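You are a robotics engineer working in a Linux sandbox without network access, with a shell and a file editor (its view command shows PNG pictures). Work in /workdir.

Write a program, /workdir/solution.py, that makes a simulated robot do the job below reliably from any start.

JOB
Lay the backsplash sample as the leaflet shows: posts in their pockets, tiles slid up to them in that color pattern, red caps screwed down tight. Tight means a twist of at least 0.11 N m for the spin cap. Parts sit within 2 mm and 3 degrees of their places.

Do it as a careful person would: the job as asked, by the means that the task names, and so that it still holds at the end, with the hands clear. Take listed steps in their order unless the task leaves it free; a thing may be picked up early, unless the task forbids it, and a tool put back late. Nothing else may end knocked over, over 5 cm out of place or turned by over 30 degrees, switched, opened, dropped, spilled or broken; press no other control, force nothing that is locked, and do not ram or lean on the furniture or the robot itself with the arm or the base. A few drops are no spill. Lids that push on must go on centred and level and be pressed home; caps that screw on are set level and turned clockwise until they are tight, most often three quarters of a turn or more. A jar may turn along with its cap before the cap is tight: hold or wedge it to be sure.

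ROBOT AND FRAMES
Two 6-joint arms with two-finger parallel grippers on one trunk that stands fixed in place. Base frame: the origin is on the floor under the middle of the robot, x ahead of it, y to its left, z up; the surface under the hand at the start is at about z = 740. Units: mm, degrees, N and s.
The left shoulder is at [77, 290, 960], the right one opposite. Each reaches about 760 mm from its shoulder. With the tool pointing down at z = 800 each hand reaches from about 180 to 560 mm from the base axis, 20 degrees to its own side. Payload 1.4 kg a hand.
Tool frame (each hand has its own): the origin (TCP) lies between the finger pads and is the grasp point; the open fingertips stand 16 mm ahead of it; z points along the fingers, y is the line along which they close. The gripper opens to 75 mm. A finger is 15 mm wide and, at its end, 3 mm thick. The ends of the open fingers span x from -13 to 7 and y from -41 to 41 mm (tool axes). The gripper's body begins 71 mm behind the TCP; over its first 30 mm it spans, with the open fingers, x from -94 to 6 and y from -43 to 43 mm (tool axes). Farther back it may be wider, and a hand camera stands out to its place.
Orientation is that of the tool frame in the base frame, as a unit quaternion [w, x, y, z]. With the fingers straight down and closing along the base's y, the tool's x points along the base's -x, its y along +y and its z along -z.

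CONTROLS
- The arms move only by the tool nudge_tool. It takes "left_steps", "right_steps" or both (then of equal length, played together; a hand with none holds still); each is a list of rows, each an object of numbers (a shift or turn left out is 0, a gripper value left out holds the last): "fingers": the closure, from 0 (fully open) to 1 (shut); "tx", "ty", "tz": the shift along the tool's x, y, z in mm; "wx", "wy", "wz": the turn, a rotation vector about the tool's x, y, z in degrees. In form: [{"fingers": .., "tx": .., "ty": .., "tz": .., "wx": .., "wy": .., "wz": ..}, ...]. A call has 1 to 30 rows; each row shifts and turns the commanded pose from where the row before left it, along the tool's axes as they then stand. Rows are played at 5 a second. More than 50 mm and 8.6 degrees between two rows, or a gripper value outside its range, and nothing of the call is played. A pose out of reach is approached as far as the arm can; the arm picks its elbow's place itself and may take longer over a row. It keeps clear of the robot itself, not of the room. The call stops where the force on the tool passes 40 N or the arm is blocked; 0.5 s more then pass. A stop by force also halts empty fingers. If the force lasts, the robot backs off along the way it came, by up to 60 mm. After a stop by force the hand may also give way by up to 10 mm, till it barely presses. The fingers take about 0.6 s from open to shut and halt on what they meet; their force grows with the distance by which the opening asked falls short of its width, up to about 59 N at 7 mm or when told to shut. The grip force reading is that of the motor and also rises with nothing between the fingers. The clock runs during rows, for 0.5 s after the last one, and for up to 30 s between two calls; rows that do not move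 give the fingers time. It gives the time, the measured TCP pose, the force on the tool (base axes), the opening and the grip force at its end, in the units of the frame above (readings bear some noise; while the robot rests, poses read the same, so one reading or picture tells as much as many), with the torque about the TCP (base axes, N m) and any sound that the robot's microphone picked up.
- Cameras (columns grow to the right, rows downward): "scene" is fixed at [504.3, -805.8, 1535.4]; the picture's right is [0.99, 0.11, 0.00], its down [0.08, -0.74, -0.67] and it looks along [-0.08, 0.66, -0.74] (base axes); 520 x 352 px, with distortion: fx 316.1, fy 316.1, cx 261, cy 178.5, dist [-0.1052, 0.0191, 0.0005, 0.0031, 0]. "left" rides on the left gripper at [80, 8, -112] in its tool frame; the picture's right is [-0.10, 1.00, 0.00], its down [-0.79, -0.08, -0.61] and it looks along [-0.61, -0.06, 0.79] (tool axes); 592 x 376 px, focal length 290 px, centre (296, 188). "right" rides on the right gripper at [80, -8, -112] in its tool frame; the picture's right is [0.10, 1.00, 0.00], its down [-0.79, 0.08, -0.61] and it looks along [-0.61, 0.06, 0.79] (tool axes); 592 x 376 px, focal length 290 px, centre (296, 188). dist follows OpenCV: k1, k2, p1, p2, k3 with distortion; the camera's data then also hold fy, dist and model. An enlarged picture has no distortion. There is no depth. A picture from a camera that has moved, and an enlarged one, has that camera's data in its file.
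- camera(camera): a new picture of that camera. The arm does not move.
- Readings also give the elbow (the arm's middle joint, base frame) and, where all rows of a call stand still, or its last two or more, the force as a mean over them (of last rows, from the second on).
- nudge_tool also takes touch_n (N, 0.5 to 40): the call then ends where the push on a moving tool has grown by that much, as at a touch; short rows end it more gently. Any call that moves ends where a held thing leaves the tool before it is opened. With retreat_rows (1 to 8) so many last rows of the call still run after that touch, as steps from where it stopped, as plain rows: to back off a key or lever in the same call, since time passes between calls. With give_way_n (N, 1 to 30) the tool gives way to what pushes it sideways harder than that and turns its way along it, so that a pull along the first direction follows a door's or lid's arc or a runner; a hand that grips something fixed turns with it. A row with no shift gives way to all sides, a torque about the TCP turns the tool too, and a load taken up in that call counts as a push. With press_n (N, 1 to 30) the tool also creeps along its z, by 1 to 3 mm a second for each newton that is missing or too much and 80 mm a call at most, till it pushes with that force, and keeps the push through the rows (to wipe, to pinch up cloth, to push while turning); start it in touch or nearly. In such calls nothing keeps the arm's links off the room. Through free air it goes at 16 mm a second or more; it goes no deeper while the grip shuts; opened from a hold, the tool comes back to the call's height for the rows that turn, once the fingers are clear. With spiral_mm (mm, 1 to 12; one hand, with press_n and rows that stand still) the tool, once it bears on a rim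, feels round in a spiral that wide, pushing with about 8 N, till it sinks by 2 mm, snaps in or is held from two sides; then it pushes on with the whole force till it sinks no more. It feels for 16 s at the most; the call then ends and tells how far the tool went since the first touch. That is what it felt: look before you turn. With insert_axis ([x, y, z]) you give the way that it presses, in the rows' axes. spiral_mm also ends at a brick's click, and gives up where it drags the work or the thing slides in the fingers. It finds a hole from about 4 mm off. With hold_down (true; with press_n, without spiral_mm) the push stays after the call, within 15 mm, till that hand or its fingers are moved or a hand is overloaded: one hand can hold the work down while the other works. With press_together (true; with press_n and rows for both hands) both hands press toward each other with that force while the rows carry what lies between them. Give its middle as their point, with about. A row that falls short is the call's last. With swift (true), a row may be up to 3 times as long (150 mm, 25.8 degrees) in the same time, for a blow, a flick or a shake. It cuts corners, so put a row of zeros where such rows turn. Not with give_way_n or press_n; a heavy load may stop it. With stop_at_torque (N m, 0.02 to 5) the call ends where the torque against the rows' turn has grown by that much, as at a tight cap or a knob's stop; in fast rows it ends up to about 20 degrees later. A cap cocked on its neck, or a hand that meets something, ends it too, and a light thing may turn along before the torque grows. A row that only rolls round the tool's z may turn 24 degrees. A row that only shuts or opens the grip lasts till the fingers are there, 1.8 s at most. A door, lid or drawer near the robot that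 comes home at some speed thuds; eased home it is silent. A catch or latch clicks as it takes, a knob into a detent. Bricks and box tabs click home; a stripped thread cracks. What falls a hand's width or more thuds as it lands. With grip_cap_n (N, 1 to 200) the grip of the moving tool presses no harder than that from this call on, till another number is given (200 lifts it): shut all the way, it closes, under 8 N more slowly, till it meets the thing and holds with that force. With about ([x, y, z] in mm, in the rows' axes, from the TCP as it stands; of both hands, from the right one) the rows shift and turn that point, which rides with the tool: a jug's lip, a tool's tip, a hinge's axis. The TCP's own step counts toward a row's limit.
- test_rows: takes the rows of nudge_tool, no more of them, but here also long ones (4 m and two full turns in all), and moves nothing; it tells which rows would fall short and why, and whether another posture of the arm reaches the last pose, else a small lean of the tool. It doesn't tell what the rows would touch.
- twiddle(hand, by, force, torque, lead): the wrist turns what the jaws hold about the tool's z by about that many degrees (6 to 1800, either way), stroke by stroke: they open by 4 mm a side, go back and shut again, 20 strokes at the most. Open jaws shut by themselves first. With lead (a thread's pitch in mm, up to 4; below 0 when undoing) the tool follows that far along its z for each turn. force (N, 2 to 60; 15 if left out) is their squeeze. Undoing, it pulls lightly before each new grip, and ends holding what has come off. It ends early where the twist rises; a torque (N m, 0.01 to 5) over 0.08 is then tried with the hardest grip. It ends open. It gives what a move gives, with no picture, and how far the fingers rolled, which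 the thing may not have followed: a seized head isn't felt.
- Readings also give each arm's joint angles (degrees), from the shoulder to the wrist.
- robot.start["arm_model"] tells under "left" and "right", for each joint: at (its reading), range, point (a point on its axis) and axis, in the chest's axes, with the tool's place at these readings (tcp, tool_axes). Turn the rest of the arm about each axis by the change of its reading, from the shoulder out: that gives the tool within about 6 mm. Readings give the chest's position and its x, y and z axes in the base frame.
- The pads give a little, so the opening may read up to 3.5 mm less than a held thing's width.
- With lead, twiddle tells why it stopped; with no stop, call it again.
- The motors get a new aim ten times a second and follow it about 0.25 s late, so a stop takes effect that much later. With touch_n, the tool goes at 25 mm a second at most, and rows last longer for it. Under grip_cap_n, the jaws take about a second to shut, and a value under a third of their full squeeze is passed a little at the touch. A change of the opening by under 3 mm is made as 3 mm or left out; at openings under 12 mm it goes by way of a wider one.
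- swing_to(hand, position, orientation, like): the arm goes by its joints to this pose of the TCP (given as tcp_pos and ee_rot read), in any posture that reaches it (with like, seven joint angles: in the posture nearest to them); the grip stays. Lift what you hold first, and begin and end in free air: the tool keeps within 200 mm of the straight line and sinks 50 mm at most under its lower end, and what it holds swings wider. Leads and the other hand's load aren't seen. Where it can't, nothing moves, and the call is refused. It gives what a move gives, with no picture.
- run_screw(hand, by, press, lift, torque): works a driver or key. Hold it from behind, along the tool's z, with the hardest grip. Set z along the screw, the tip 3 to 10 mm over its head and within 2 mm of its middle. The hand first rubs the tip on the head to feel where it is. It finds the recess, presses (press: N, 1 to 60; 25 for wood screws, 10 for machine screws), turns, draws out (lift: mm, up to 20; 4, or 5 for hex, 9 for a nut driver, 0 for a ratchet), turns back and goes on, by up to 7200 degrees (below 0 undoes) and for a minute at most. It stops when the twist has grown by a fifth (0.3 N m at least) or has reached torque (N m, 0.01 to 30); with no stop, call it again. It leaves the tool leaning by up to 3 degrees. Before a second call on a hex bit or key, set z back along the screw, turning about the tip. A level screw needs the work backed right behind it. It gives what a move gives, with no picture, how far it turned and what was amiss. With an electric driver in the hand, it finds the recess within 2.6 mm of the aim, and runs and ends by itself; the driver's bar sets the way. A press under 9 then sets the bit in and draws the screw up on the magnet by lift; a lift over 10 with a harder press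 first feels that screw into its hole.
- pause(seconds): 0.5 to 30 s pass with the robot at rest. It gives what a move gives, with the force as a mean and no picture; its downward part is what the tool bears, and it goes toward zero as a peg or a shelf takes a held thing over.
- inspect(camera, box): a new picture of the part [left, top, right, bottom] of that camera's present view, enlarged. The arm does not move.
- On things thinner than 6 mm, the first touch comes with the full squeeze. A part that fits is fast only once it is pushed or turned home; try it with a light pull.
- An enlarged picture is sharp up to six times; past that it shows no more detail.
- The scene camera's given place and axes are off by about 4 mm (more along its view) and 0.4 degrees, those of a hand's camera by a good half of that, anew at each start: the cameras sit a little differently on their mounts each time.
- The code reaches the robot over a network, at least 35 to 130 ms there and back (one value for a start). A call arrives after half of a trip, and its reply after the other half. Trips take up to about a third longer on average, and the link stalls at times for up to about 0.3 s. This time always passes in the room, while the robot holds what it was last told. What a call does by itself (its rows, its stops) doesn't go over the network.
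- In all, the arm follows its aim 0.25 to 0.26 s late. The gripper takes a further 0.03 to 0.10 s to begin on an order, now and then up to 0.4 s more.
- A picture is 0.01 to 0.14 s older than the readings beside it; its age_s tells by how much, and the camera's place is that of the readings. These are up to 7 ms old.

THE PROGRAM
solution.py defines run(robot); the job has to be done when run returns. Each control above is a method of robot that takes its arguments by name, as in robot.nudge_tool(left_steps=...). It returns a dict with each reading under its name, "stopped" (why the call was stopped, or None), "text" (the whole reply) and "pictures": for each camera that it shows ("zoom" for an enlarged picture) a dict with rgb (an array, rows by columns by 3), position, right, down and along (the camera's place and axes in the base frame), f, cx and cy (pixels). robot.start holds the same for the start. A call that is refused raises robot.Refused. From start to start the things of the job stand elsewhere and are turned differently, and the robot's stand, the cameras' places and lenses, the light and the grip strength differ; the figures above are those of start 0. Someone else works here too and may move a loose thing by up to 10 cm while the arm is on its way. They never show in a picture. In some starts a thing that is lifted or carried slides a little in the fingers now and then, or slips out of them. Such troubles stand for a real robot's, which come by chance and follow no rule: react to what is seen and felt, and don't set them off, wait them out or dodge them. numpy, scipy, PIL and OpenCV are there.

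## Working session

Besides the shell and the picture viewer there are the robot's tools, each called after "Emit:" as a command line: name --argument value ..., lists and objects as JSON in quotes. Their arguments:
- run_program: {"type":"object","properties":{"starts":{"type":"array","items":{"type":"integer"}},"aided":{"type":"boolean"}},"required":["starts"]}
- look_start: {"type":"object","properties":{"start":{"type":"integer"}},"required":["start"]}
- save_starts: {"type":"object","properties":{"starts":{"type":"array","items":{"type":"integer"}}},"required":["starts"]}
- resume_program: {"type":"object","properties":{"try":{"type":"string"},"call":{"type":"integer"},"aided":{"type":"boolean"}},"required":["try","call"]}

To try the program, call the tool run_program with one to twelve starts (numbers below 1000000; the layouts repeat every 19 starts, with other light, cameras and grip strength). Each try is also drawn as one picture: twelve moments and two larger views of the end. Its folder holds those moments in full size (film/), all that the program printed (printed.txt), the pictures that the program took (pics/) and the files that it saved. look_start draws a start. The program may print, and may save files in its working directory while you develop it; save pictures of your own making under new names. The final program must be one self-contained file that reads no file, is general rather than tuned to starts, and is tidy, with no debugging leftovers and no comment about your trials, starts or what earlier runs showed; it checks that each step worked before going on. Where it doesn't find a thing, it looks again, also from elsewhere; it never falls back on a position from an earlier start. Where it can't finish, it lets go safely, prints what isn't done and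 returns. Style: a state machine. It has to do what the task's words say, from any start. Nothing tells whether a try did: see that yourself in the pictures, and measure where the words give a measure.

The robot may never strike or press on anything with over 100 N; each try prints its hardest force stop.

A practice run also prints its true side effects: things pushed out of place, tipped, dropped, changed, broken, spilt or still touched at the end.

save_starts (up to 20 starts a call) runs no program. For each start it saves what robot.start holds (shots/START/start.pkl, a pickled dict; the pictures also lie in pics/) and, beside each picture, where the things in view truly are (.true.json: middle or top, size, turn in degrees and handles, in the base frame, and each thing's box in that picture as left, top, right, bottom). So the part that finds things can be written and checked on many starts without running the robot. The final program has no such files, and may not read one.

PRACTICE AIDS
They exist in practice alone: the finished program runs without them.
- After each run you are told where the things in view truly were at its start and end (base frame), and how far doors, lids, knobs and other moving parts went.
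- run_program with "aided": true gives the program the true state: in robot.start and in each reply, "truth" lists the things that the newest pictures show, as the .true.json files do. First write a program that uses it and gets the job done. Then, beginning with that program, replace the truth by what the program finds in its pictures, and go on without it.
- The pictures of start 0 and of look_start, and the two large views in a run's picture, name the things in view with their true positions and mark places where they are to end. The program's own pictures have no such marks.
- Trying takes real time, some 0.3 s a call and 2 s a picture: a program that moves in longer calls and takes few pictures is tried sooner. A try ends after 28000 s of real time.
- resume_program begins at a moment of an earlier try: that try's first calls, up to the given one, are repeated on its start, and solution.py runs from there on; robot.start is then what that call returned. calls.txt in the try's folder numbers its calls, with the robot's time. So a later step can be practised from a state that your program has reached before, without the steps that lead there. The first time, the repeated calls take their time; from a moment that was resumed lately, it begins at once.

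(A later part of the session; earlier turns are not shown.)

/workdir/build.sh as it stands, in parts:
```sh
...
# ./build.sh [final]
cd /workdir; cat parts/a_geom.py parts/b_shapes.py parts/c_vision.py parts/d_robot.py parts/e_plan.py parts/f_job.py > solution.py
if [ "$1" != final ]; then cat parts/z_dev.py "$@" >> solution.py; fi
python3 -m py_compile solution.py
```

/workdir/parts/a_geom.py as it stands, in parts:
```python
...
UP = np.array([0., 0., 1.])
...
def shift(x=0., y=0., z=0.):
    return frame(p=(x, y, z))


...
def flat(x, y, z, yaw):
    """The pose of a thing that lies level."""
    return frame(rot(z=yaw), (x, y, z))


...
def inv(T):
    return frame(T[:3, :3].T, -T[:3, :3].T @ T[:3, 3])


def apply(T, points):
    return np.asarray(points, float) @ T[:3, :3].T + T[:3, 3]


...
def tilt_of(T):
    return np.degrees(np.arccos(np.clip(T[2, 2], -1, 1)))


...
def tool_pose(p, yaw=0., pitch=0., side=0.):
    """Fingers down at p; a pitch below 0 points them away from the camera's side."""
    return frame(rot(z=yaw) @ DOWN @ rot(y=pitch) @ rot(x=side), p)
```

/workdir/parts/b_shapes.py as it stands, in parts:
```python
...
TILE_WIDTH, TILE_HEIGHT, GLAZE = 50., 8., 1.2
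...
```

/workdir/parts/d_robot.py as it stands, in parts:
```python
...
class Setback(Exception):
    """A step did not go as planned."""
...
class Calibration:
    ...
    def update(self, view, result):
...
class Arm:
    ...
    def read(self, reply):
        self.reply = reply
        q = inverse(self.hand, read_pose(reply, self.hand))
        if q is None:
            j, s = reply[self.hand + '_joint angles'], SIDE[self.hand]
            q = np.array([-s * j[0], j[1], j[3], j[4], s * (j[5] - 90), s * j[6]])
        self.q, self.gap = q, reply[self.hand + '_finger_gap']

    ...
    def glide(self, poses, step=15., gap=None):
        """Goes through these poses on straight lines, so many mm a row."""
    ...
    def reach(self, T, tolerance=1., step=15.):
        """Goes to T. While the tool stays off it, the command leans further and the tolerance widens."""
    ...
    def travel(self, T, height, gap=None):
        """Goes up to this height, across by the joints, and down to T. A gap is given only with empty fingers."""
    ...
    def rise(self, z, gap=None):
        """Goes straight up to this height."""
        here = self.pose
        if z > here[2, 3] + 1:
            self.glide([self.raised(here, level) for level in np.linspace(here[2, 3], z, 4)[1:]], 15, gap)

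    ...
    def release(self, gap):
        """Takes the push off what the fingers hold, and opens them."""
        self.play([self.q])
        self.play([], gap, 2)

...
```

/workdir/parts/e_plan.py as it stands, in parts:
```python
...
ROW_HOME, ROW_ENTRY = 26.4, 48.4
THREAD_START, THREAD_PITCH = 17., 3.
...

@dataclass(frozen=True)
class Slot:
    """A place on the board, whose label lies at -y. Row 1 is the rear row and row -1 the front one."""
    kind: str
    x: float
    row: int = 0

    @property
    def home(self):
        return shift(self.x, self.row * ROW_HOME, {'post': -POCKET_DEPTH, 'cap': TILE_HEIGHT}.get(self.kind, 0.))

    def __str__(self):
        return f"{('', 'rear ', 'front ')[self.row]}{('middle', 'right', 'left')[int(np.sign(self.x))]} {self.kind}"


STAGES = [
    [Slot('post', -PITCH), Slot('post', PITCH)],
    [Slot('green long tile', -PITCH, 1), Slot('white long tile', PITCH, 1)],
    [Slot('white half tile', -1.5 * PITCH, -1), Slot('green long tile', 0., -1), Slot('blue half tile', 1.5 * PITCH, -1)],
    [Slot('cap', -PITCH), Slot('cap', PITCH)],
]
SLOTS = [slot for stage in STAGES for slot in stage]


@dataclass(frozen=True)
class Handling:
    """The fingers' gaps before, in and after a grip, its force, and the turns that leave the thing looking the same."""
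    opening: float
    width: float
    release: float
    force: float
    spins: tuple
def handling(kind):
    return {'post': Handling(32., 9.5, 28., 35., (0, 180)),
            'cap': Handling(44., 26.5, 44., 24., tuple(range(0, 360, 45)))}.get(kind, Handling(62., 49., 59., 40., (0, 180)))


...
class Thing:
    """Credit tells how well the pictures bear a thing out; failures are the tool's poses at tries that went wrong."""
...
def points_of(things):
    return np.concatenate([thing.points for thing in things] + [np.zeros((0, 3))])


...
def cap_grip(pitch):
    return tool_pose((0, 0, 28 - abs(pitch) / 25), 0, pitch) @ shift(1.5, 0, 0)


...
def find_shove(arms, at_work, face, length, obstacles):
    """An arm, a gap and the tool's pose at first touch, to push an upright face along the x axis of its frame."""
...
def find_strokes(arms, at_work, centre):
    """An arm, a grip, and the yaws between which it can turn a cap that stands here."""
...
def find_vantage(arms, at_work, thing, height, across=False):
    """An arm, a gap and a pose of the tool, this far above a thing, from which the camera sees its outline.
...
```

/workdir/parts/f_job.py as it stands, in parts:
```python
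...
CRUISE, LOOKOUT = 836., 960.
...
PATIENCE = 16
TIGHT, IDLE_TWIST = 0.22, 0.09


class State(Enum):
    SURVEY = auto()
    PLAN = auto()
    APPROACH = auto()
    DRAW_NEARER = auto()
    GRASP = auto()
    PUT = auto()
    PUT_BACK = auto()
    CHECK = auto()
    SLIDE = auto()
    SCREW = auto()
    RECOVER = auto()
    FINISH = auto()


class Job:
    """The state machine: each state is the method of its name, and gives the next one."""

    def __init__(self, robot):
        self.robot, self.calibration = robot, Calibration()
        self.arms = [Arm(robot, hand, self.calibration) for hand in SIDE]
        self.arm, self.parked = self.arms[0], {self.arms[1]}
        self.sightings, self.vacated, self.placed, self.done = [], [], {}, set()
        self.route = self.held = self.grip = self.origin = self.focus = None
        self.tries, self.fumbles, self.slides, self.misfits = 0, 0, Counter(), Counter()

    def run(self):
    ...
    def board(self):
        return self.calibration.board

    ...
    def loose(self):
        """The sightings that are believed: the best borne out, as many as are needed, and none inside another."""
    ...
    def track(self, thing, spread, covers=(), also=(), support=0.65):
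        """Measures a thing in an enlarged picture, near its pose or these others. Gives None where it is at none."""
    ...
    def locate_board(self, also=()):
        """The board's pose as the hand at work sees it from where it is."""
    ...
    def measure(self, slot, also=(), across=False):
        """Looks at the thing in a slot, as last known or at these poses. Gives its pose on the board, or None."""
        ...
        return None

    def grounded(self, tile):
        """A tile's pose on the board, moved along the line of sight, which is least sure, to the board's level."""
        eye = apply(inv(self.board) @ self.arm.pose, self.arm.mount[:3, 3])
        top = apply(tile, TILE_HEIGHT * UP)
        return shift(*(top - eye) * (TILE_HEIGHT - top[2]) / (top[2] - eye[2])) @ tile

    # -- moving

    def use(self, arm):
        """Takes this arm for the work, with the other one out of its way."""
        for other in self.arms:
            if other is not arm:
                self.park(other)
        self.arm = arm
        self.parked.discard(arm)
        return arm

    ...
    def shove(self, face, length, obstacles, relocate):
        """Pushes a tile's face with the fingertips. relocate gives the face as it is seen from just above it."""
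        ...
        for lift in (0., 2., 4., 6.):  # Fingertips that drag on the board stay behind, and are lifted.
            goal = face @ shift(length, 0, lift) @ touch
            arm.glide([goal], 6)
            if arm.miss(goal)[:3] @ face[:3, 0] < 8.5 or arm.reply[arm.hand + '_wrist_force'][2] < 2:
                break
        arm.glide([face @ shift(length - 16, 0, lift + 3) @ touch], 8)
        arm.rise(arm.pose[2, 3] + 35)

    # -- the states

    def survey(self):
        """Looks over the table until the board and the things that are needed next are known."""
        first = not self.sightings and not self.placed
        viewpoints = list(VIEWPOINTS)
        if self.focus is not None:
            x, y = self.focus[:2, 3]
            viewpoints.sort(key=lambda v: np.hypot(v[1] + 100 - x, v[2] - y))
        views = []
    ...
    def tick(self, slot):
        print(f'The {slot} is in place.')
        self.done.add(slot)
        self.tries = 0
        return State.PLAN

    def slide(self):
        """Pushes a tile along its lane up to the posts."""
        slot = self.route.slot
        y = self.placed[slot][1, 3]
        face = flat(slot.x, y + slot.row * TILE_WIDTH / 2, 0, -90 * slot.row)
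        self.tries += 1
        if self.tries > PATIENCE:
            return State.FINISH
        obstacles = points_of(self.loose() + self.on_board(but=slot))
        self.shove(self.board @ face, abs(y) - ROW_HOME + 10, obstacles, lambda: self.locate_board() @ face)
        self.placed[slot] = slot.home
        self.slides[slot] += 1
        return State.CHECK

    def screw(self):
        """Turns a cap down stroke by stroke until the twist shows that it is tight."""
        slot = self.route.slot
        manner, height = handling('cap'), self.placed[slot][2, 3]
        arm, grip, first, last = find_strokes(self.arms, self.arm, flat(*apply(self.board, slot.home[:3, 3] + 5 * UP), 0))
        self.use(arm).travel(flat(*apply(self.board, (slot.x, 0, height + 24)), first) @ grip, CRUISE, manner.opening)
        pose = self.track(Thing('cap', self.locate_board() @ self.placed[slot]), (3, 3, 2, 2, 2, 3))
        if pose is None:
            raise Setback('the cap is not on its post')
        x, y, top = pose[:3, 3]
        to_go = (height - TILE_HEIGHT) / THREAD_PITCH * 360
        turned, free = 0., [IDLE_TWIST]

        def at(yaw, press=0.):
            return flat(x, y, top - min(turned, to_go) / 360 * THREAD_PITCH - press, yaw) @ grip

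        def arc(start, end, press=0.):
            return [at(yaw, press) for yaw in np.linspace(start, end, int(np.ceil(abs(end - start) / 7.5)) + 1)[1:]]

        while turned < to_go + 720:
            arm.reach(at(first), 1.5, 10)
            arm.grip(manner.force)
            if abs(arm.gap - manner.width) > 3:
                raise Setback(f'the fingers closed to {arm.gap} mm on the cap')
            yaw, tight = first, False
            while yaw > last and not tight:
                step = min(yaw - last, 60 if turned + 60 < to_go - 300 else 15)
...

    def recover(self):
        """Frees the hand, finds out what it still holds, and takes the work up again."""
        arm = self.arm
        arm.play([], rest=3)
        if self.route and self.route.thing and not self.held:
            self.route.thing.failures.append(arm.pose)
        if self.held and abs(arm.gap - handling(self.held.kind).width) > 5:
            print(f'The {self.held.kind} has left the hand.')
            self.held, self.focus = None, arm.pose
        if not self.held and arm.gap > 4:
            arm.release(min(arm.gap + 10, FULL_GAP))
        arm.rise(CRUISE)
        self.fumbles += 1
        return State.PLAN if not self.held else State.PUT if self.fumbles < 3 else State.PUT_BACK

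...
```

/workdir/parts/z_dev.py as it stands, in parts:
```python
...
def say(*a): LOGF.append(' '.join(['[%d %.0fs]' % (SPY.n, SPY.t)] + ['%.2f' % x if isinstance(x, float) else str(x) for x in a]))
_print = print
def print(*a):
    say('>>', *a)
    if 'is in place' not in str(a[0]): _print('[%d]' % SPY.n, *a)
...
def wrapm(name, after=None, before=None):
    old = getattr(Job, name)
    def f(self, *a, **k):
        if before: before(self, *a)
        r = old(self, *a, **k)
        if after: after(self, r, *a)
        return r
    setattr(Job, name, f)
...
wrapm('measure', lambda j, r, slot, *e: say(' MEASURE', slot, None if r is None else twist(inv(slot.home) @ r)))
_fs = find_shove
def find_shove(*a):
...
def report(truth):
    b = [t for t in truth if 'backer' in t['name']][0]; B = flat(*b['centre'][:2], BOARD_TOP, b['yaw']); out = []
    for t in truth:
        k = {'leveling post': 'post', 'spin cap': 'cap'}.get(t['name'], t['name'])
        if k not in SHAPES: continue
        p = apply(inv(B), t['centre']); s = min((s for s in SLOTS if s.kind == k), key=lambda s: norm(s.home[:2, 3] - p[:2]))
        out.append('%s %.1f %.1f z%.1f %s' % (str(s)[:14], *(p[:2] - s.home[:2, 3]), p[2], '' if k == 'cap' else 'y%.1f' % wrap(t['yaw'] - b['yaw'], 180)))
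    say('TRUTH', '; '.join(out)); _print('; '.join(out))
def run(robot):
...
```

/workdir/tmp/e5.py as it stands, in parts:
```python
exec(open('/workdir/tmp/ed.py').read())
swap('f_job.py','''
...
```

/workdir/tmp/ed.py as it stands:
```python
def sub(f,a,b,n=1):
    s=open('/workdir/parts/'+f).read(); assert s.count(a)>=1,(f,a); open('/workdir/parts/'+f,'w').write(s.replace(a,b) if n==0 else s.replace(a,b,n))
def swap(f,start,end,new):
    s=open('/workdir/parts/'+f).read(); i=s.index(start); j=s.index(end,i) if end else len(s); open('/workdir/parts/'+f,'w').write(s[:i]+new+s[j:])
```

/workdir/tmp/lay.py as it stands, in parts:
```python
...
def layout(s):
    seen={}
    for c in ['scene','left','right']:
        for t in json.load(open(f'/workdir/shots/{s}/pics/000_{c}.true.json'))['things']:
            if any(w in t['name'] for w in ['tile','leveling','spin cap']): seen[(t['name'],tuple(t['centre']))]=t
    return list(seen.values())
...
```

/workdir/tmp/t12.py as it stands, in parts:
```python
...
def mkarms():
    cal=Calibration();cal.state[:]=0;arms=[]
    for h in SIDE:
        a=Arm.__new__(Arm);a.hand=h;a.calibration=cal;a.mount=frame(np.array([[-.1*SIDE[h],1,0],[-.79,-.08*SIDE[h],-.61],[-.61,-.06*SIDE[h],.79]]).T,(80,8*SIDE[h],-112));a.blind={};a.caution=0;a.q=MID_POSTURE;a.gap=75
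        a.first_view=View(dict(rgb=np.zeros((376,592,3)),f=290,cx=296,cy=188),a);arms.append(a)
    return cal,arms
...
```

View /workdir/start0/pics/000_left.png

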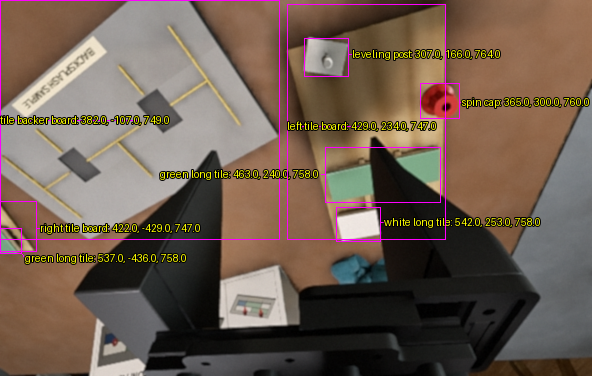

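```bash
cd /workdir && cp -r parts tmp/parts_026 && python3 - <<'E'
exec(open('/workdir/tmp/ed.py').read())
sub('e_plan.py','return tool_pose((0, 0, 28 - abs(pitch) / 25), 0, pitch) @ shift(1.5, 0, 0)','return tool_pose((0, 0, 23), 0, pitch) @ shift(1.5, 0, -6)')
sub('f_job.py','''TIGHT, IDLE_TWIST = 0.22, 0.09
''','''TIGHT, IDLE_TWIST = 0.22, 0.09
SHIFTED, MENDS = 1.2, 2
''')
sub('f_job.py','''    SCREW = auto()
''','''    SCREW = auto()
    REVIEW = auto()
    MEND = auto()
''')
sub('f_job.py','''class Job:
''','''@dataclass
class Spinner:
    """An arm that can turn the cap at this point, clockwise from the first yaw to the last."""
    arm: Arm
    grip: np.ndarray
    first: float
    last: float
    point: np.ndarray

    def at(self, yaw, depth):
        return flat(*self.point - depth * UP, yaw) @ self.grip

    def take(self, yaw, depth=0.):
        manner = handling('cap')
        self.arm.reach(self.at(yaw, depth), 1.5, 10)
        self.arm.grip(manner.force)
        if abs(self.arm.gap - manner.width) > 3:
            raise Setback(f'the fingers closed to {self.arm.gap} mm on the cap')

    def roll(self, start, end, depth=0.):
        """Turns the hand about the cap's axis, and gives the twist that it meets."""
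        yaws = np.linspace(start, end, int(np.ceil(abs(end - start) / 7.5)) + 1)[1:]
        self.arm.glide([self.at(yaw, depth) for yaw in yaws], 24)
        return self.arm.reply[self.arm.hand + '_moment'][2]

    def let_go(self):
        self.arm.release(handling('cap').opening)


class Job:
''')
sub('f_job.py','''        self.tries, self.fumbles, self.slides, self.misfits = 0, 0, Counter(), Counter()
''','''        self.tries, self.fumbles, self.shifted = 0, 0, []
        self.slides, self.misfits, self.mends = Counter(), Counter(), Counter()
''')
sub('f_job.py','''    # -- moving

    def use(''','''    def standoff(self, slot):
        """How far a laid tile stands off its place, away from the posts. A doubtful one is seen from a second side."""
        offsets = []
        for across in (False, True):
            pose = self.measure(slot, [shift(y=3 * slot.row) @ slot.home], across)
            if pose is not None:
                offsets.append(slot.row * self.grounded(pose)[1, 3] - ROW_HOME)
            if offsets and offsets[0] < SHIFTED / 2:
                break
        return np.mean(offsets) if offsets else 0.

    # -- moving

    def use(''')
sub('f_job.py','''    # -- the states
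''','''    def push_for(self, slot):
        """The face, the length and the obstacles of the push that slides a tile up to the posts."""
        y = self.placed[slot][1, 3]
        face = flat(slot.x, y + slot.row * TILE_WIDTH / 2, 0, -90 * slot.row)
        return self.board @ face, abs(y) - ROW_HOME + 10, points_of(self.loose() + self.on_board(but=slot))

    def push_home(self, slot):
        face, length, obstacles = self.push_for(slot)
        on_board = inv(self.board) @ face
        self.shove(face, length, obstacles, lambda: self.locate_board() @ on_board)
        self.placed[slot] = slot.home
        self.slides[slot] += 1

    def over_cap(self, slot):
        """Brings a hand over a cap that is on its post, and lines it up."""
        centre = flat(*apply(self.board, slot.home[:3, 3] + 5 * UP), 0)
        arm, grip, first, last = find_strokes(self.arms, self.arm, centre)
        hover = flat(*apply(self.board, (slot.x, 0, self.placed[slot][2, 3] + 24)), first) @ grip
        self.use(arm).travel(hover, CRUISE, handling('cap').opening)
        pose = self.track(Thing('cap', self.locate_board() @ self.placed[slot]), (3, 3, 2, 2, 2, 3))
        if pose is None:
            raise Setback('the cap is not on its post')
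        return Spinner(arm, grip, first, last, pose[:3, 3])

    # -- the states
''')
swap('f_job.py','    def slide(self):','    def recover(self):','''    def slide(self):
        """Pushes a tile along its lane up to the posts."""
        self.tries += 1
        if self.tries > PATIENCE:
            return State.FINISH
        self.push_home(self.route.slot)
        return State.CHECK

    def screw(self):
        """Turns a cap down stroke by stroke until the twist shows that it is tight."""
        slot = self.route.slot
        spinner = self.over_cap(slot)
        to_go = max(self.placed[slot][2, 3] - TILE_HEIGHT, 0) / THREAD_PITCH * 360
        turned, depth, tight, free = 0., 0., False, [IDLE_TWIST]
        while not tight and turned < to_go + 720:
            yaw = spinner.first
            if turned:
                spinner.roll(spinner.last, yaw, depth)
            spinner.take(yaw, depth)
            while yaw > spinner.last and not tight:
                step = min(yaw - spinner.last, 60 if turned + 60 < to_go - 300 else 15)
                moment = spinner.roll(yaw, yaw - step, depth + 4)
                yaw, turned = yaw - step, turned + step
                depth = min(turned, to_go) / 360 * THREAD_PITCH
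                tight = moment > TIGHT + min(np.median(free), IDLE_TWIST)
                free.append(moment)
            spinner.let_go()
        self.arm.rise(self.arm.pose[2, 3] + 30)
        self.placed[slot] = slot.home
        pose = self.measure(slot, [shift(z=4.5) @ slot.home, shift(z=9) @ slot.home])
        if tight and pose is not None and pose[2, 3] < TILE_HEIGHT + 3.8:
            return State.REVIEW
        raise Setback('the cap is not down tight')

    def review(self):
        """Sees whether turning a cap has shifted any of the tiles that it alone holds."""
        cap = self.route.slot
        holders = lambda tile: [slot for slot in self.done | {cap} if slot.kind == 'cap' and abs(slot.x - tile.x) < 100]
        self.shifted = []
        for tile in (slot for slot in SLOTS if slot.row and holders(slot) == [cap]):
            standoff = self.standoff(tile)
            self.placed[tile] = shift(y=tile.row * standoff) @ tile.home
            if standoff > SHIFTED + 0.2 * self.mends[tile]:
                print(f'The {tile} stands {standoff:.1f} mm off.')
                self.shifted += [tile] * (self.mends[tile] < MENDS)
        return State.MEND if self.shifted else self.tick(cap)

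    def mend(self):
        """Eases a cap off and slides the shifted tiles back; the cap is then tightened anew."""
        self.mends.update(self.shifted)
        for tile in self.shifted:
            find_shove(self.arms, self.arm, *self.push_for(tile))
        spinner = self.over_cap(self.route.slot)
        spinner.roll(spinner.first, spinner.first - 75, -24)
        spinner.take(spinner.first - 75)
        spinner.roll(spinner.first - 75, spinner.first)
        spinner.let_go()
        self.arm.rise(self.arm.pose[2, 3] + 30)
        for tile in self.shifted:
            self.push_home(tile)
        return State.CHECK

''')
sub('z_dev.py',"_fs = find_shove","wrapm('standoff', lambda j, r, slot: (say(' STANDOFF', slot, float(r)), OFFS.append('%.1f' % r)))\nOFFS = []\n_fs = find_shove")
sub('z_dev.py',"_print('; '.join(out))","_print('; '.join(out)); _print('standoffs', *OFFS)")
E
./build.sh; cd tmp; cat > t51.py <<'E'
from t12 import *
for s in range(19):
    cal,arms=mkarms();T=layout(s);b=[t for t in T if 'backer' in t['name']][0]
    cal.state[26:]=*b['centre'][:2],b['yaw'];cal.knows_board=True
    j=Job.__new__(Job);j.calibration=cal;j.arms=arms;j.arm=arms[0];j.placed={s:s.home for s in SLOTS};j.done=set();j.sightings=[];out=[]
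    for sl in SLOTS:
        try:
            if sl.row:
                j.placed[sl]=shift(y=sl.row*2)@sl.home
                a,g,t=find_shove(arms,j.arm,*j.push_for(sl));out.append('%s%.0f'%(a.hand[0],180-tilt_of(t)))
                for ac in (0,1): find_vantage(arms,j.arm,Thing(sl.kind,j.board@sl.home),62,ac)
            if sl.kind=='cap':
                a,g,f,l=find_strokes(arms,j.arm,flat(*apply(j.board,(sl.x,0,13)),0));out.append('t%s%.0f/%d'%(a.hand[0],180-tilt_of(g),f-l))
        except Setback as e: out.append(str(e))
    print(s,out)
E
time python3 t51.py
```

```text
0 ['l0', 'r0', 'l0', 'l12', 'r0', 'tl0/180', 'tr0/180']
1 ['l22', 'r0', 'l0', 'l8', 'r0', 'tl0/180', 'tr0/180']
2 ['l20', 'l0', 'r8', 'l22', 'l0', 'tr0/180', 'tl0/180']
3 ['r0', 'l0', 'r0', 'l22', 'l0', 'tr0/180', 'tl0/180']
4 ['l35', 'r16', 'l8', 'r0', 'r0', 'tr25/120', 'tr10/180']
5 ['r0', 'l16', 'r0', 'r0', 'r0', 'tr0/180', 'tr0/180']
6 ['l0', 'r0', 'l0', 'l0', 'l8', 'tl0/180', 'tl10/180']
7 ['r20', 'r0', 'l16', 'r0', 'r0', 'tr10/180', 'tr0/180']
8 ['r0', 'l16', 'r0', 'r8', 'l22', 'tr0/180', 'tl10/180']
9 ['l32', 'r32', 'l0', 'l24', 'r0', 'tl25/120', 'tr25/120']
10 ['r0', 'l20', 'r16', 'r24', 'l38', 'tr10/180', 'tr25/120']
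11 ['r0', 'r0', 'l14', 'r0', 'r0', 'tr0/180', 'tr0/180']
12 ['l0', 'r0', 'l0', 'l0', 'l14', 'tl0/180', 'tr0/180']
13 ['r8', 'r0', 'l20', 'r0', 'r0', 'tr0/180', 'tr0/180']
14 ['l12', 'l0', 'r0', 'l12', 'l0', 'tr0/180', 'tl0/180']
15 ['l8', 'l34', 'r0', 'r0', 'r22', 'tr0/180', 'tr10/180']
16 ['l0', 'l32', 'l0', 'r0', 'r14', 'tl0/180', 'tr10/180']
17 ['l32', 'r23', 'l8', 'l24', 'r0', 'tl25/60', 'tr10/180']
18 ['r0', 'l8', 'r0', 'r8', 'l20', 'tr0/180', 'tr10/180']
real	0m15.435s
user	0m14.928s
sys	0m0.129s
```

```bash
cd /workdir; ls; wc -l parts/*; cat build.sh
```

```text
__pycache__
build.sh
exp
mont.py
parts
pics
runs
shots
solution.py
src
start0
tmp
  173 parts/a_geom.py
  119 parts/b_shapes.py
  290 parts/c_vision.py
  268 parts/d_robot.py
  342 parts/e_plan.py
  572 parts/f_job.py
  133 parts/z_dev.py
 1897 total
#!/bin/bash
# ./build.sh [final]
cd /workdir; cat parts/a_geom.py parts/b_shapes.py parts/c_vision.py parts/d_robot.py parts/e_plan.py parts/f_job.py > solution.py
if [ "$1" != final ]; then cat parts/z_dev.py "$@" >> solution.py; fi
python3 -m py_compile solution.py
```

```bash
cd /workdir; cat parts/f_job.py
```

```text
# ---------------------------------------------------------------- the job

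CRUISE, LOOKOUT = 836., 960.
VIEWPOINTS = [
    ('left', 290, 40, 0, 10), ('left', 260, 220, 0, 12), ('left', 260, 400, 0, 12),
    ('right', 260, -540, 0, 12), ('right', 260, -360, 0, 12), ('right', 290, -170, 0, 10),
    ('right', 430, -150, 0, -3), ('right', 430, -450, 0, -3), ('right', 330, -430, -70, 8), ('right', 350, -250, 70, 8),
    ('left', 350, 200, -70, 8), ('left', 420, 100, 0, -3), ('left', 430, 300, 0, -3), ('left', 330, 300, 70, 8),
]
FIRST_ROUND = 6
PATIENCE = 16
TIGHT, IDLE_TWIST = 0.22, 0.09
SHIFTED, MENDS = 1.2, 2


class State(Enum):
    SURVEY = auto()
    PLAN = auto()
    APPROACH = auto()
    DRAW_NEARER = auto()
    GRASP = auto()
    PUT = auto()
    PUT_BACK = auto()
    CHECK = auto()
    SLIDE = auto()
    SCREW = auto()
    REVIEW = auto()
    MEND = auto()
    RECOVER = auto()
    FINISH = auto()


@dataclass
class Spinner:
    """An arm that can turn the cap at this point, clockwise from the first yaw to the last."""
    arm: Arm
    grip: np.ndarray
    first: float
    last: float
    point: np.ndarray

    def at(self, yaw, depth):
        return flat(*self.point - depth * UP, yaw) @ self.grip

    def take(self, yaw, depth=0.):
        manner = handling('cap')
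        self.arm.reach(self.at(yaw, depth), 1.5, 10)
        self.arm.grip(manner.force)
        if abs(self.arm.gap - manner.width) > 3:
            raise Setback(f'the fingers closed to {self.arm.gap} mm on the cap')

    def roll(self, start, end, depth=0.):
        """Turns the hand about the cap's axis, and gives the twist that it meets."""
        yaws = np.linspace(start, end, int(np.ceil(abs(end - start) / 7.5)) + 1)[1:]
        self.arm.glide([self.at(yaw, depth) for yaw in yaws], 24)
        return self.arm.reply[self.arm.hand + '_moment'][2]

    def let_go(self):
        self.arm.release(handling('cap').opening)


class Job:
    """The state machine: each state is the method of its name, and gives the next one."""

    def __init__(self, robot):
        self.robot, self.calibration = robot, Calibration()
        self.arms = [Arm(robot, hand, self.calibration) for hand in SIDE]
        self.arm, self.parked = self.arms[0], {self.arms[1]}
        self.sightings, self.vacated, self.placed, self.done = [], [], {}, set()
        self.route = self.held = self.grip = self.origin = self.focus = None
        self.tries, self.fumbles, self.shifted = 0, 0, []
        self.slides, self.misfits, self.mends = Counter(), Counter(), Counter()

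    def run(self):
        state = State.SURVEY
        while state:
            try:
                state = getattr(self, state.name.lower())()
            except (Setback, self.robot.Refused) as trouble:
                print(f'Setback in {state.name}: {trouble}.')
                self.tries += 1
                state = State.RECOVER if self.tries < PATIENCE else State.FINISH

    # -- what is known

    @property
    def board(self):
        return self.calibration.board

    def on_board(self, but=None):
        return [Thing(slot.kind, self.board @ pose) for slot, pose in self.placed.items() if slot != but]

    def loose(self):
        """The sightings that are believed: the best borne out, as many as are needed, and none inside another."""
        room = Counter(slot.kind for slot in SLOTS if slot not in self.placed)
        kept = []
        for thing in sorted(self.sightings, key=lambda t: -t.credit / 4 ** len(t.failures)):
            if room[thing.kind] > 0 and not any(thing.overlaps(other) for other in kept):
                kept.append(thing)
                room[thing.kind] -= 1
        return kept

    def others(self, thing=None):
        return [other for other in self.loose() if other is not thing] + self.on_board()

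    def open_slots(self):
        stage = next((stage for stage in STAGES if not self.done.issuperset(stage)), [])
        return [slot for slot in stage if slot not in self.done]

    def missing(self):
        """The things of the kinds needed next whose places are not known."""
        kinds = {slot.kind for slot in self.open_slots() if slot not in self.placed}
        needed = Counter(slot.kind for slot in SLOTS if slot.kind in kinds and slot not in self.placed)
        return needed - Counter(thing.kind for thing in self.loose())

    def forget(self, thing):
        self.sightings = [other for other in self.sightings if not other.overlaps(thing)]

    # -- looking

    def note(self, view, within=np.inf):
        """Notes the loose things that a picture shows, and gives those sightings."""
        fresh = []
        for kind, result in find_parts(view, {slot.kind for slot in SLOTS if slot not in self.placed}):
            pose = result.pose if kind.endswith('tile') else levelled(result.pose, result.pose[2, 3])
            thing = Thing(kind, pose, result.support ** 4 * result.length)
            hidden = any(thing.overlaps(other) and result.pose[2, 3] < other.pose[2, 3] + 5 for other in self.on_board())
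            if result.support < 0.8 or hidden or apart(result.pose, view.camera) > within:
                continue
            known = next((t for t in self.sightings if t.kind == kind and apart(t.pose, thing.pose) < 28), None)
            if known is None:
                self.sightings.append(thing)
            else:
                known.pose = thing.pose if within < np.inf or thing.credit > known.credit / 2 else known.pose
                known.credit += thing.credit
            fresh.append(known or thing)
        return fresh

    def track(self, thing, spread, covers=(), also=(), support=0.65):
        """Measures a thing in an enlarged picture, near its pose or these others. Gives None where it is at none."""
        shape, guesses = SHAPES[thing.kind], [thing.pose, *also]
        view = self.arm.zoom(np.concatenate([Thing(thing.kind, guess).corners for guess in guesses]), 8.)
        mask = view.hidden([solid for other in covers for solid in other.solids])
        fits = [fit(shape, view, guess, spread, reaches, mask)
                for guess in guesses for reaches in ((4, 2.5, 1.5, 1), (8, 6, 4, 2.5, 1.5, 1))]
        fits = [result for result in fits if result.good(support, 0.4 * sum(shape.size))]
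        return max(fits, key=lambda result: result.merit).pose if fits else None

    def locate_board(self, also=()):
        """The board's pose as the hand at work sees it from where it is."""
        view, shape = self.arm.look(), SHAPES['board']
        mask = view.hidden([solid for thing in self.others() + list(also) for solid in thing.solids])
        result = fit(shape, view, self.board, (6, 6, 6, 2, 2, 2), (8, 4, 2, 1), mask)
        if result.support < 0.8:
            wide = fit(shape, view, self.board, (12, 12, 8, 2, 2, 3), (18, 12, 8, 4, 2, 1), mask)
            result = wide if wide.support > result.support + 0.15 else result
        if result.good(0.7, 200):
            self.calibration.update(view, result)
        elif 0 < result.support < 0.45:
            self.calibration.knows_board = False
            raise Setback('the board is not where it was')
        return fit(shape, view, self.board, (3, 3, 3, 0.7, 0.7, 0.5), (3, 1.5, 1), mask).pose

    def measure(self, slot, also=(), across=False):
        """Looks at the thing in a slot, as last known or at these poses. Gives its pose on the board, or None."""
        for height in (62., 90.):
            thing = Thing(slot.kind, self.board @ self.placed[slot])
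            arm, gap, T = find_vantage(self.arms, self.arm, thing, height, across)
            self.use(arm).travel(T, T[2, 3], gap)
            board = self.locate_board()
            tall = [other for other in self.on_board(but=slot) if other.kind in ('post', 'cap') and slot.row]
            thing.pose = board @ self.placed[slot]
            pose = self.track(thing, (3, 4, 2, 3, 3, 3), tall, [board @ other for other in also], 0.75)
            if pose is not None:
                return inv(board) @ pose
        return None

    def grounded(self, tile):
        """A tile's pose on the board, moved along the line of sight, which is least sure, to the board's level."""
        eye = apply(inv(self.board) @ self.arm.pose, self.arm.mount[:3, 3])
        top = apply(tile, TILE_HEIGHT * UP)
        return shift(*(top - eye) * (TILE_HEIGHT - top[2]) / (top[2] - eye[2])) @ tile

    def standoff(self, slot):
        """How far a laid tile stands off its place, away from the posts. A doubtful one is seen from a second side."""
        offsets = []
        for across in (False, True):
            pose = self.measure(slot, [shift(y=3 * slot.row) @ slot.home], across)
            if pose is not None:
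                offsets.append(slot.row * self.grounded(pose)[1, 3] - ROW_HOME)
            if offsets and offsets[0] < SHIFTED / 2:
                break
        return np.mean(offsets) if offsets else 0.

    # -- moving

    def use(self, arm):
        """Takes this arm for the work, with the other one out of its way."""
        for other in self.arms:
            if other is not arm:
                self.park(other)
        self.arm = arm
        self.parked.discard(arm)
        return arm

    def park(self, arm):
        if arm not in self.parked:
            self.arm, side = arm, SIDE[arm.hand]
            arm.travel(tool_pose((270, 460 * side, LOOKOUT - 20), 20 * side), 880.)
            self.parked.add(arm)

    def shove(self, face, length, obstacles, relocate):
        """Pushes a tile's face with the fingertips. relocate gives the face as it is seen from just above it."""
        arm, gap, touch = find_shove(self.arms, self.arm, face, length, obstacles)
        touch = inv(face) @ touch
        self.use(arm).travel(arm.raised(face @ shift(-10) @ touch, (face @ touch)[2, 3] + 20), CRUISE - 15, gap)
        face = relocate()
        arm.reach(face @ shift(-10, 0, 12) @ touch, 3.)
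        arm.reach(face @ shift(-10) @ touch, 1.5, 6)
        for lift in (0., 2., 4., 6.):  # Fingertips that drag on the board stay behind, and are lifted.
            goal = face @ shift(length, 0, lift) @ touch
            arm.glide([goal], 6)
            if arm.miss(goal)[:3] @ face[:3, 0] < 8.5 or arm.reply[arm.hand + '_wrist_force'][2] < 2:
                break
        arm.glide([face @ shift(length - 16, 0, lift + 3) @ touch], 8)
        arm.rise(arm.pose[2, 3] + 35)

    def push_for(self, slot):
        """The face, the length and the obstacles of the push that slides a tile up to the posts."""
        y = self.placed[slot][1, 3]
        face = flat(slot.x, y + slot.row * TILE_WIDTH / 2, 0, -90 * slot.row)
        return self.board @ face, abs(y) - ROW_HOME + 10, points_of(self.loose() + self.on_board(but=slot))

    def push_home(self, slot):
        face, length, obstacles = self.push_for(slot)
        on_board = inv(self.board) @ face
        self.shove(face, length, obstacles, lambda: self.locate_board() @ on_board)
        self.placed[slot] = slot.home
        self.slides[slot] += 1

    def over_cap(self, slot):
        """Brings a hand over a cap that is on its post, and lines it up."""
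        centre = flat(*apply(self.board, slot.home[:3, 3] + 5 * UP), 0)
        arm, grip, first, last = find_strokes(self.arms, self.arm, centre)
        hover = flat(*apply(self.board, (slot.x, 0, self.placed[slot][2, 3] + 24)), first) @ grip
        self.use(arm).travel(hover, CRUISE, handling('cap').opening)
        pose = self.track(Thing('cap', self.locate_board() @ self.placed[slot]), (3, 3, 2, 2, 2, 3))
        if pose is None:
            raise Setback('the cap is not on its post')
        return Spinner(arm, grip, first, last, pose[:3, 3])

    # -- the states

    def survey(self):
        """Looks over the table until the board and the things that are needed next are known."""
        first = not self.sightings and not self.placed
        viewpoints = list(VIEWPOINTS)
        if self.focus is not None:
            x, y = self.focus[:2, 3]
            viewpoints.sort(key=lambda v: np.hypot(v[1] + 100 - x, v[2] - y))
        views = []
        for number, (hand, x, y, yaw, pitch) in enumerate(viewpoints, 1):
            arm = self.use(next(arm for arm in self.arms if arm.hand == hand))
            if not arm.mount_known:
                arm.find_mount(arm.first_view)
            arm.travel(tool_pose((x, y, LOOKOUT), yaw, pitch), 900., 0. if arm.mount_known else FULL_GAP)
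            views.append(arm.look())
            if not arm.mount_known:
                arm.find_mount(views[-1])
            if first or not self.calibration.knows_board:
                result = find_board(views[-1])
                if result:
                    self.calibration.update(views[-1], result)
            if number >= FIRST_ROUND or not first:
                while views:
                    self.note(views.pop())
                if self.calibration.knows_board and not self.missing():
                    return State.PLAN
        print('Not found:', ', '.join(self.missing()) if self.calibration.knows_board else 'the board')
        return State.FINISH

    def plan(self):
        """Chooses the next slot in the leaflet's order, the thing for it, and the way there."""
        slots = self.open_slots()
        self.tries += 1
        if not slots or self.tries > PATIENCE:
            return State.FINISH
        if self.missing() or not self.calibration.knows_board:
            return State.SURVEY
        for slot in slots:
            if slot in self.placed:
                self.route = Route(0., None, slot)
                return State.CHECK
        turn_of = lambda thing: (apart(thing.pose, self.board) > 220, thing.pose[0, 3])
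        things = sorted(self.loose(), key=turn_of)
        if slots[0].row:
            pairings = [[(next(thing for thing in things if thing.kind == slot.kind), slot) for slot in slots]]
        else:
            alike = [thing for thing in things if thing.kind == slots[0].kind]
            pairings = [list(zip(order, slots)) for order in itertools.permutations(alike)]
        plans = [[find_route(self.arms, thing, slot, self.board, self.others(thing), self.vacated)
                  for thing, slot in pairing] for pairing in pairings]
        routes = [route for route in min(plans, key=lambda plan: sum(min(route.cost, 99) for route in plan))
                  if route.cost < np.inf]
        if not routes:
            for route in plans[0]:
                self.forget(route.thing)
            raise Setback(f'there is no way to bring a {slots[0].kind} to its place')
        self.route = min(routes, key=lambda route: turn_of(route.thing))
        return State.APPROACH

    def approach(self):
        """Goes over the chosen thing and sees whether it is still there."""
        route, thing = self.route, self.route.thing
        if route.draw:
            arm, gap, T = find_vantage(self.arms, self.arm, thing, CRUISE - thing.pose[2, 3])
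        else:
            arm, gap = route.arm, handling(thing.kind).opening
            T = arm.raised(best_take(arm, thing, route.grip, points_of(self.others(thing)))[1] @ route.grip, CRUISE)
        self.use(arm).travel(T, CRUISE, gap)
        before, view = thing.pose, arm.look()
        if thing not in self.note(view, 280.):
            result = refine(thing.kind, view, before, before[2, 3])
            if not result.good(0.68, 0.5 * sum(SHAPES[thing.kind].size)):
                print(f'No {thing.kind} is where it was seen.')
                self.sightings.remove(thing)
                self.focus = before
                return State.PLAN
            thing.pose = result.pose if thing.kind.endswith('tile') else levelled(result.pose, result.pose[2, 3])
        if tilt_of(before) > 6 and apart(thing.pose, before) < 8:
            thing.pose = before
        turned = 0. if thing.kind == 'cap' else abs(wrap(yaw_of(thing.pose) - yaw_of(before), 180))
        if apart(thing.pose, before) > 22 or turned > 12:
            return State.PLAN
        if thing.kind == 'cap':
            thing.pose = thing.pose @ turn(z=yaw_of(before) - yaw_of(thing.pose))
        return State.DRAW_NEARER if route.draw else State.GRASP

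    def draw_nearer(self):
        """Slides a tile that is out of reach along its rails toward the robot."""
        tile, length = self.route.thing, self.route.draw

        def relocate():
            pose = self.track(tile, (5, 5, 4, 1.5, 1.5, 4))
            if pose is None:
                raise Setback(f'the {tile.kind} is not where it was seen')
            tile.pose = pose
            return shift(z=-2) @ toward_robot(tile)

        self.shove(toward_robot(tile), length + 1, points_of(self.others(tile)), relocate)
        self.forget(tile)
        self.sightings.append(Thing(tile.kind, shift(*toward_robot(tile)[:3, 0] * length) @ tile.pose, tile.credit))
        return State.PLAN

    def grasp(self):
        """Lines the hand up with the chosen thing from close by, comes down along the thing's axis and grips it."""
        arm, thing, grip = self.arm, self.route.thing, self.route.grip
        manner, tile = handling(thing.kind), thing.kind.endswith('tile')
        for _ in range(4):
            cost, before = best_take(arm, thing, grip, points_of(self.others(thing)), 0.2)
            if cost == np.inf:
                return State.PLAN
            thing.pose = before
            hover = arm.raised(before @ shift(z=24 if tile else 28) @ grip, TABLE)
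            if norm(arm.miss(hover)[3:]) > 60:
                arm.travel(hover, CRUISE)
            arm.reach(hover, 2.5)
            pose = self.track(thing, (5, 5, 4, 1.5, 1.5, 4) if tile else (5, 5, 4, 7, 7, 6))
            if pose is None:
                raise Setback(f'the {thing.kind} is not where it was seen')
            thing.pose = pose if tile or tilt_of(pose) > 6 else levelled(pose, pose[2, 3])
            if apart(thing.pose, before) < 5 and tilt_of(inv(before) @ thing.pose) < 5:
                break
        if not tile:
            arm.reach(thing.pose @ shift(z=20) @ grip, 2., 8)
        arm.reach(thing.pose @ grip, 1., 8)
        arm.grip(manner.force)
        if abs(arm.gap - manner.width) > 4:
            raise Setback(f'the fingers closed to {arm.gap} mm on the {thing.kind}')
        self.held, self.grip, self.origin, self.fumbles = thing, inv(thing.pose) @ arm.pose, thing.pose, 0
        if thing.kind.endswith('tile'):
            self.vacated.append(thing.pose[:3, 3])
        self.forget(thing)
        return State.PUT

    def in_hand(self):
        """Measures how the held thing sits between the fingers."""
        arm, thing = self.arm, self.held
        thing.pose = arm.pose @ inv(self.grip)
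        spread = (4, 2, 3, 0.6, 3, 1.5) if thing.kind.endswith('tile') else (4, 4, 4, 4, 4, 4)
        pose = self.track(thing, spread) if abs(arm.gap - handling(thing.kind).width) < 5 else None
        if pose is None:
            raise Setback(f'the {thing.kind} is not in the hand as it was taken')
        thing.pose, self.grip = pose, inv(pose) @ arm.pose

    def put(self):
        """Carries the held thing to its slot, or to the board's margin, and lets it go there."""
        arm, thing, route = self.arm, self.held, self.route
        obstacles = points_of([other for other in self.others() if thing.kind != 'cap' or other.kind != 'post'])
        way = best_put(arm, thing.kind, self.grip, self.board, route.ways, obstacles, 0.4)[1]
        if way is None:
            raise Setback(f'the {thing.kind} cannot be put down in this grip')
        hover = self.board @ way[0] @ self.grip
        arm.travel(arm.raised(hover, hover[2, 3] + 22), CRUISE)
        for attempt in range(5):
            self.in_hand()
            board = self.locate_board([thing])
            miss = twist(inv(board @ way[0]) @ thing.pose)
            if attempt and norm(miss[:2]) < 1.5 and abs(miss[2]) < 2.5 and norm(miss[3:]) < 1.5:
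                break
            arm.reach(board @ way[0] @ self.grip, 0.9, 8)
        arm.glide([board @ pose @ self.grip for pose in way[1:]], 3)
        if thing.kind == 'cap' and not route.aside:
            self.feel_for_stem(board @ way[-1])
        rest = arm.pose @ inv(self.grip)
        arm.release(handling(thing.kind).release)
        self.held = None
        if route.aside:
            self.sightings.append(Thing(thing.kind, levelled(rest, BOARD_TOP), thing.credit))
        else:
            slot = route.slot
            height = THREAD_START if slot.kind == 'cap' else slot.home[2, 3]
            self.placed[slot] = shift(slot.x, abs(slot.row) * way[-1][1, 3], height)
        arm.rise(arm.pose[2, 3] + 30)
        return State.PLAN if route.aside else State.CHECK

    def put_back(self):
        """Sets the held thing down where it was taken."""
        arm, thing = self.arm, self.held
        resting = self.origin @ self.grip
        arm.travel(arm.raised(resting, resting[2, 3] + 20), CRUISE)
        arm.glide([shift(z=-3) @ resting], 4)
        arm.release(handling(thing.kind).release)
        self.held = None
        self.sightings.append(Thing(thing.kind, self.origin, thing.credit))
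        arm.rise(arm.pose[2, 3] + 30)
        return State.PLAN

    def feel_for_stem(self, pressed):
        """Circles with a cap that has landed on the stem's tip, until it slides down."""
        arm = self.arm
        for radius in (3., 5., 7., None):
            if (arm.pose @ inv(self.grip))[2, 3] < pressed[2, 3] + 15:
                return
            if radius:
                arm.glide([pressed @ shift(*point) @ self.grip for point in circle(radius, 8, 10)] + [pressed @ self.grip],
                          6)
        raise Setback('the cap does not go over the stem')

    def check(self):
        """Sees whether the thing that was let go sits in its slot; if not, it counts as loose again."""
        slot = self.route.slot
        at_entry = bool(slot.row) and not self.slides[slot]
        lane = [shift(slot.x, slot.row * y) for y in np.linspace(ROW_HOME, ROW_ENTRY, 4) if slot.row]
        lane += [shift(x) @ self.placed[slot] for x in (-16, -8, 8, 16) if at_entry]
        pose = self.measure(slot, lane, across=at_entry)
        if pose is not None:
            self.placed[slot] = self.grounded(pose) if slot.row else pose
            (dx, dy), dz = self.placed[slot][:2, 3] - slot.home[:2, 3], pose[2, 3] - slot.home[2, 3]
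            yaw, tilt = abs(wrap(yaw_of(pose), 180)), tilt_of(pose)
            if slot.kind == 'cap' and np.hypot(dx, dy) < 5 and dz < 14:
                return State.SCREW
            if slot.kind == 'post' and max(abs(dx), abs(dy)) < 2 and dz < 1.6 and tilt < 3 and yaw < 3:
                return self.tick(slot)
            if slot.row and yaw < 3 and tilt < 6 and abs(dx) + max(dz, 0) < (3 + self.misfits[slot] if at_entry else 7):
                return self.tick(slot) if slot.row * dy < 0.7 + 0.5 * min(self.slides[slot], 6) else State.SLIDE
            self.sightings.append(Thing(slot.kind, self.board @ pose, 1e4))
        self.focus = self.board @ self.placed.pop(slot)
        self.slides[slot], self.misfits[slot] = 0, self.misfits[slot] + 1
        print(f'The {slot} does not sit as it should.')
        return State.PLAN

    def tick(self, slot):
        print(f'The {slot} is in place.')
        self.done.add(slot)
        self.tries = 0
        return State.PLAN

    def slide(self):
        """Pushes a tile along its lane up to the posts."""
        self.tries += 1
        if self.tries > PATIENCE:
            return State.FINISH
        self.push_home(self.route.slot)
        return State.CHECK

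    def screw(self):
        """Turns a cap down stroke by stroke until the twist shows that it is tight."""
        slot = self.route.slot
        spinner = self.over_cap(slot)
        to_go = max(self.placed[slot][2, 3] - TILE_HEIGHT, 0) / THREAD_PITCH * 360
        turned, depth, tight, free = 0., 0., False, [IDLE_TWIST]
        while not tight and turned < to_go + 720:
            yaw = spinner.first
            if turned:
                spinner.roll(spinner.last, yaw, depth)
            spinner.take(yaw, depth)
            while yaw > spinner.last and not tight:
                step = min(yaw - spinner.last, 60 if turned + 60 < to_go - 300 else 15)
                moment = spinner.roll(yaw, yaw - step, depth + 4)
                yaw, turned = yaw - step, turned + step
                depth = min(turned, to_go) / 360 * THREAD_PITCH
                tight = moment > TIGHT + min(np.median(free), IDLE_TWIST)
                free.append(moment)
            spinner.let_go()
        self.arm.rise(self.arm.pose[2, 3] + 30)
        self.placed[slot] = slot.home
        pose = self.measure(slot, [shift(z=4.5) @ slot.home, shift(z=9) @ slot.home])
        if tight and pose is not None and pose[2, 3] < TILE_HEIGHT + 3.8:
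            return State.REVIEW
        raise Setback('the cap is not down tight')

    def review(self):
        """Sees whether turning a cap has shifted any of the tiles that it alone holds."""
        cap = self.route.slot
        holders = lambda tile: [slot for slot in self.done | {cap} if slot.kind == 'cap' and abs(slot.x - tile.x) < 100]
        self.shifted = []
        for tile in (slot for slot in SLOTS if slot.row and holders(slot) == [cap]):
            standoff = self.standoff(tile)
            self.placed[tile] = shift(y=tile.row * standoff) @ tile.home
            if standoff > SHIFTED + 0.2 * self.mends[tile]:
                print(f'The {tile} stands {standoff:.1f} mm off.')
                self.shifted += [tile] * (self.mends[tile] < MENDS)
        return State.MEND if self.shifted else self.tick(cap)

    def mend(self):
        """Eases a cap off and slides the shifted tiles back; the cap is then tightened anew."""
        self.mends.update(self.shifted)
        for tile in self.shifted:
            find_shove(self.arms, self.arm, *self.push_for(tile))
        spinner = self.over_cap(self.route.slot)
        spinner.roll(spinner.first, spinner.first - 75, -24)
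        spinner.take(spinner.first - 75)
        spinner.roll(spinner.first - 75, spinner.first)
        spinner.let_go()
        self.arm.rise(self.arm.pose[2, 3] + 30)
        for tile in self.shifted:
            self.push_home(tile)
        return State.CHECK

    def recover(self):
        """Frees the hand, finds out what it still holds, and takes the work up again."""
        arm = self.arm
        arm.play([], rest=3)
        if self.route and self.route.thing and not self.held:
            self.route.thing.failures.append(arm.pose)
        if self.held and abs(arm.gap - handling(self.held.kind).width) > 5:
            print(f'The {self.held.kind} has left the hand.')
            self.held, self.focus = None, arm.pose
        if not self.held and arm.gap > 4:
            arm.release(min(arm.gap + 10, FULL_GAP))
        arm.rise(CRUISE)
        self.fumbles += 1
        return State.PLAN if not self.held else State.PUT if self.fumbles < 3 else State.PUT_BACK

    def finish(self):
        """Lets go of what is held, clears the hands and tells what is not done."""
        try:
            if self.held:
                self.put_back()
            for arm in (self.arm, *self.arms):
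                self.park(arm)
        except (Setback, self.robot.Refused) as trouble:
            print(f'The hands may not be clear: {trouble}.')
        left = [str(slot) for slot in SLOTS if slot not in self.done]
        print('Not done: ' + ', '.join(left) + '.' if left else 'The sample is laid and both caps are tight.')


def run(robot):
    Job(robot).run()
```

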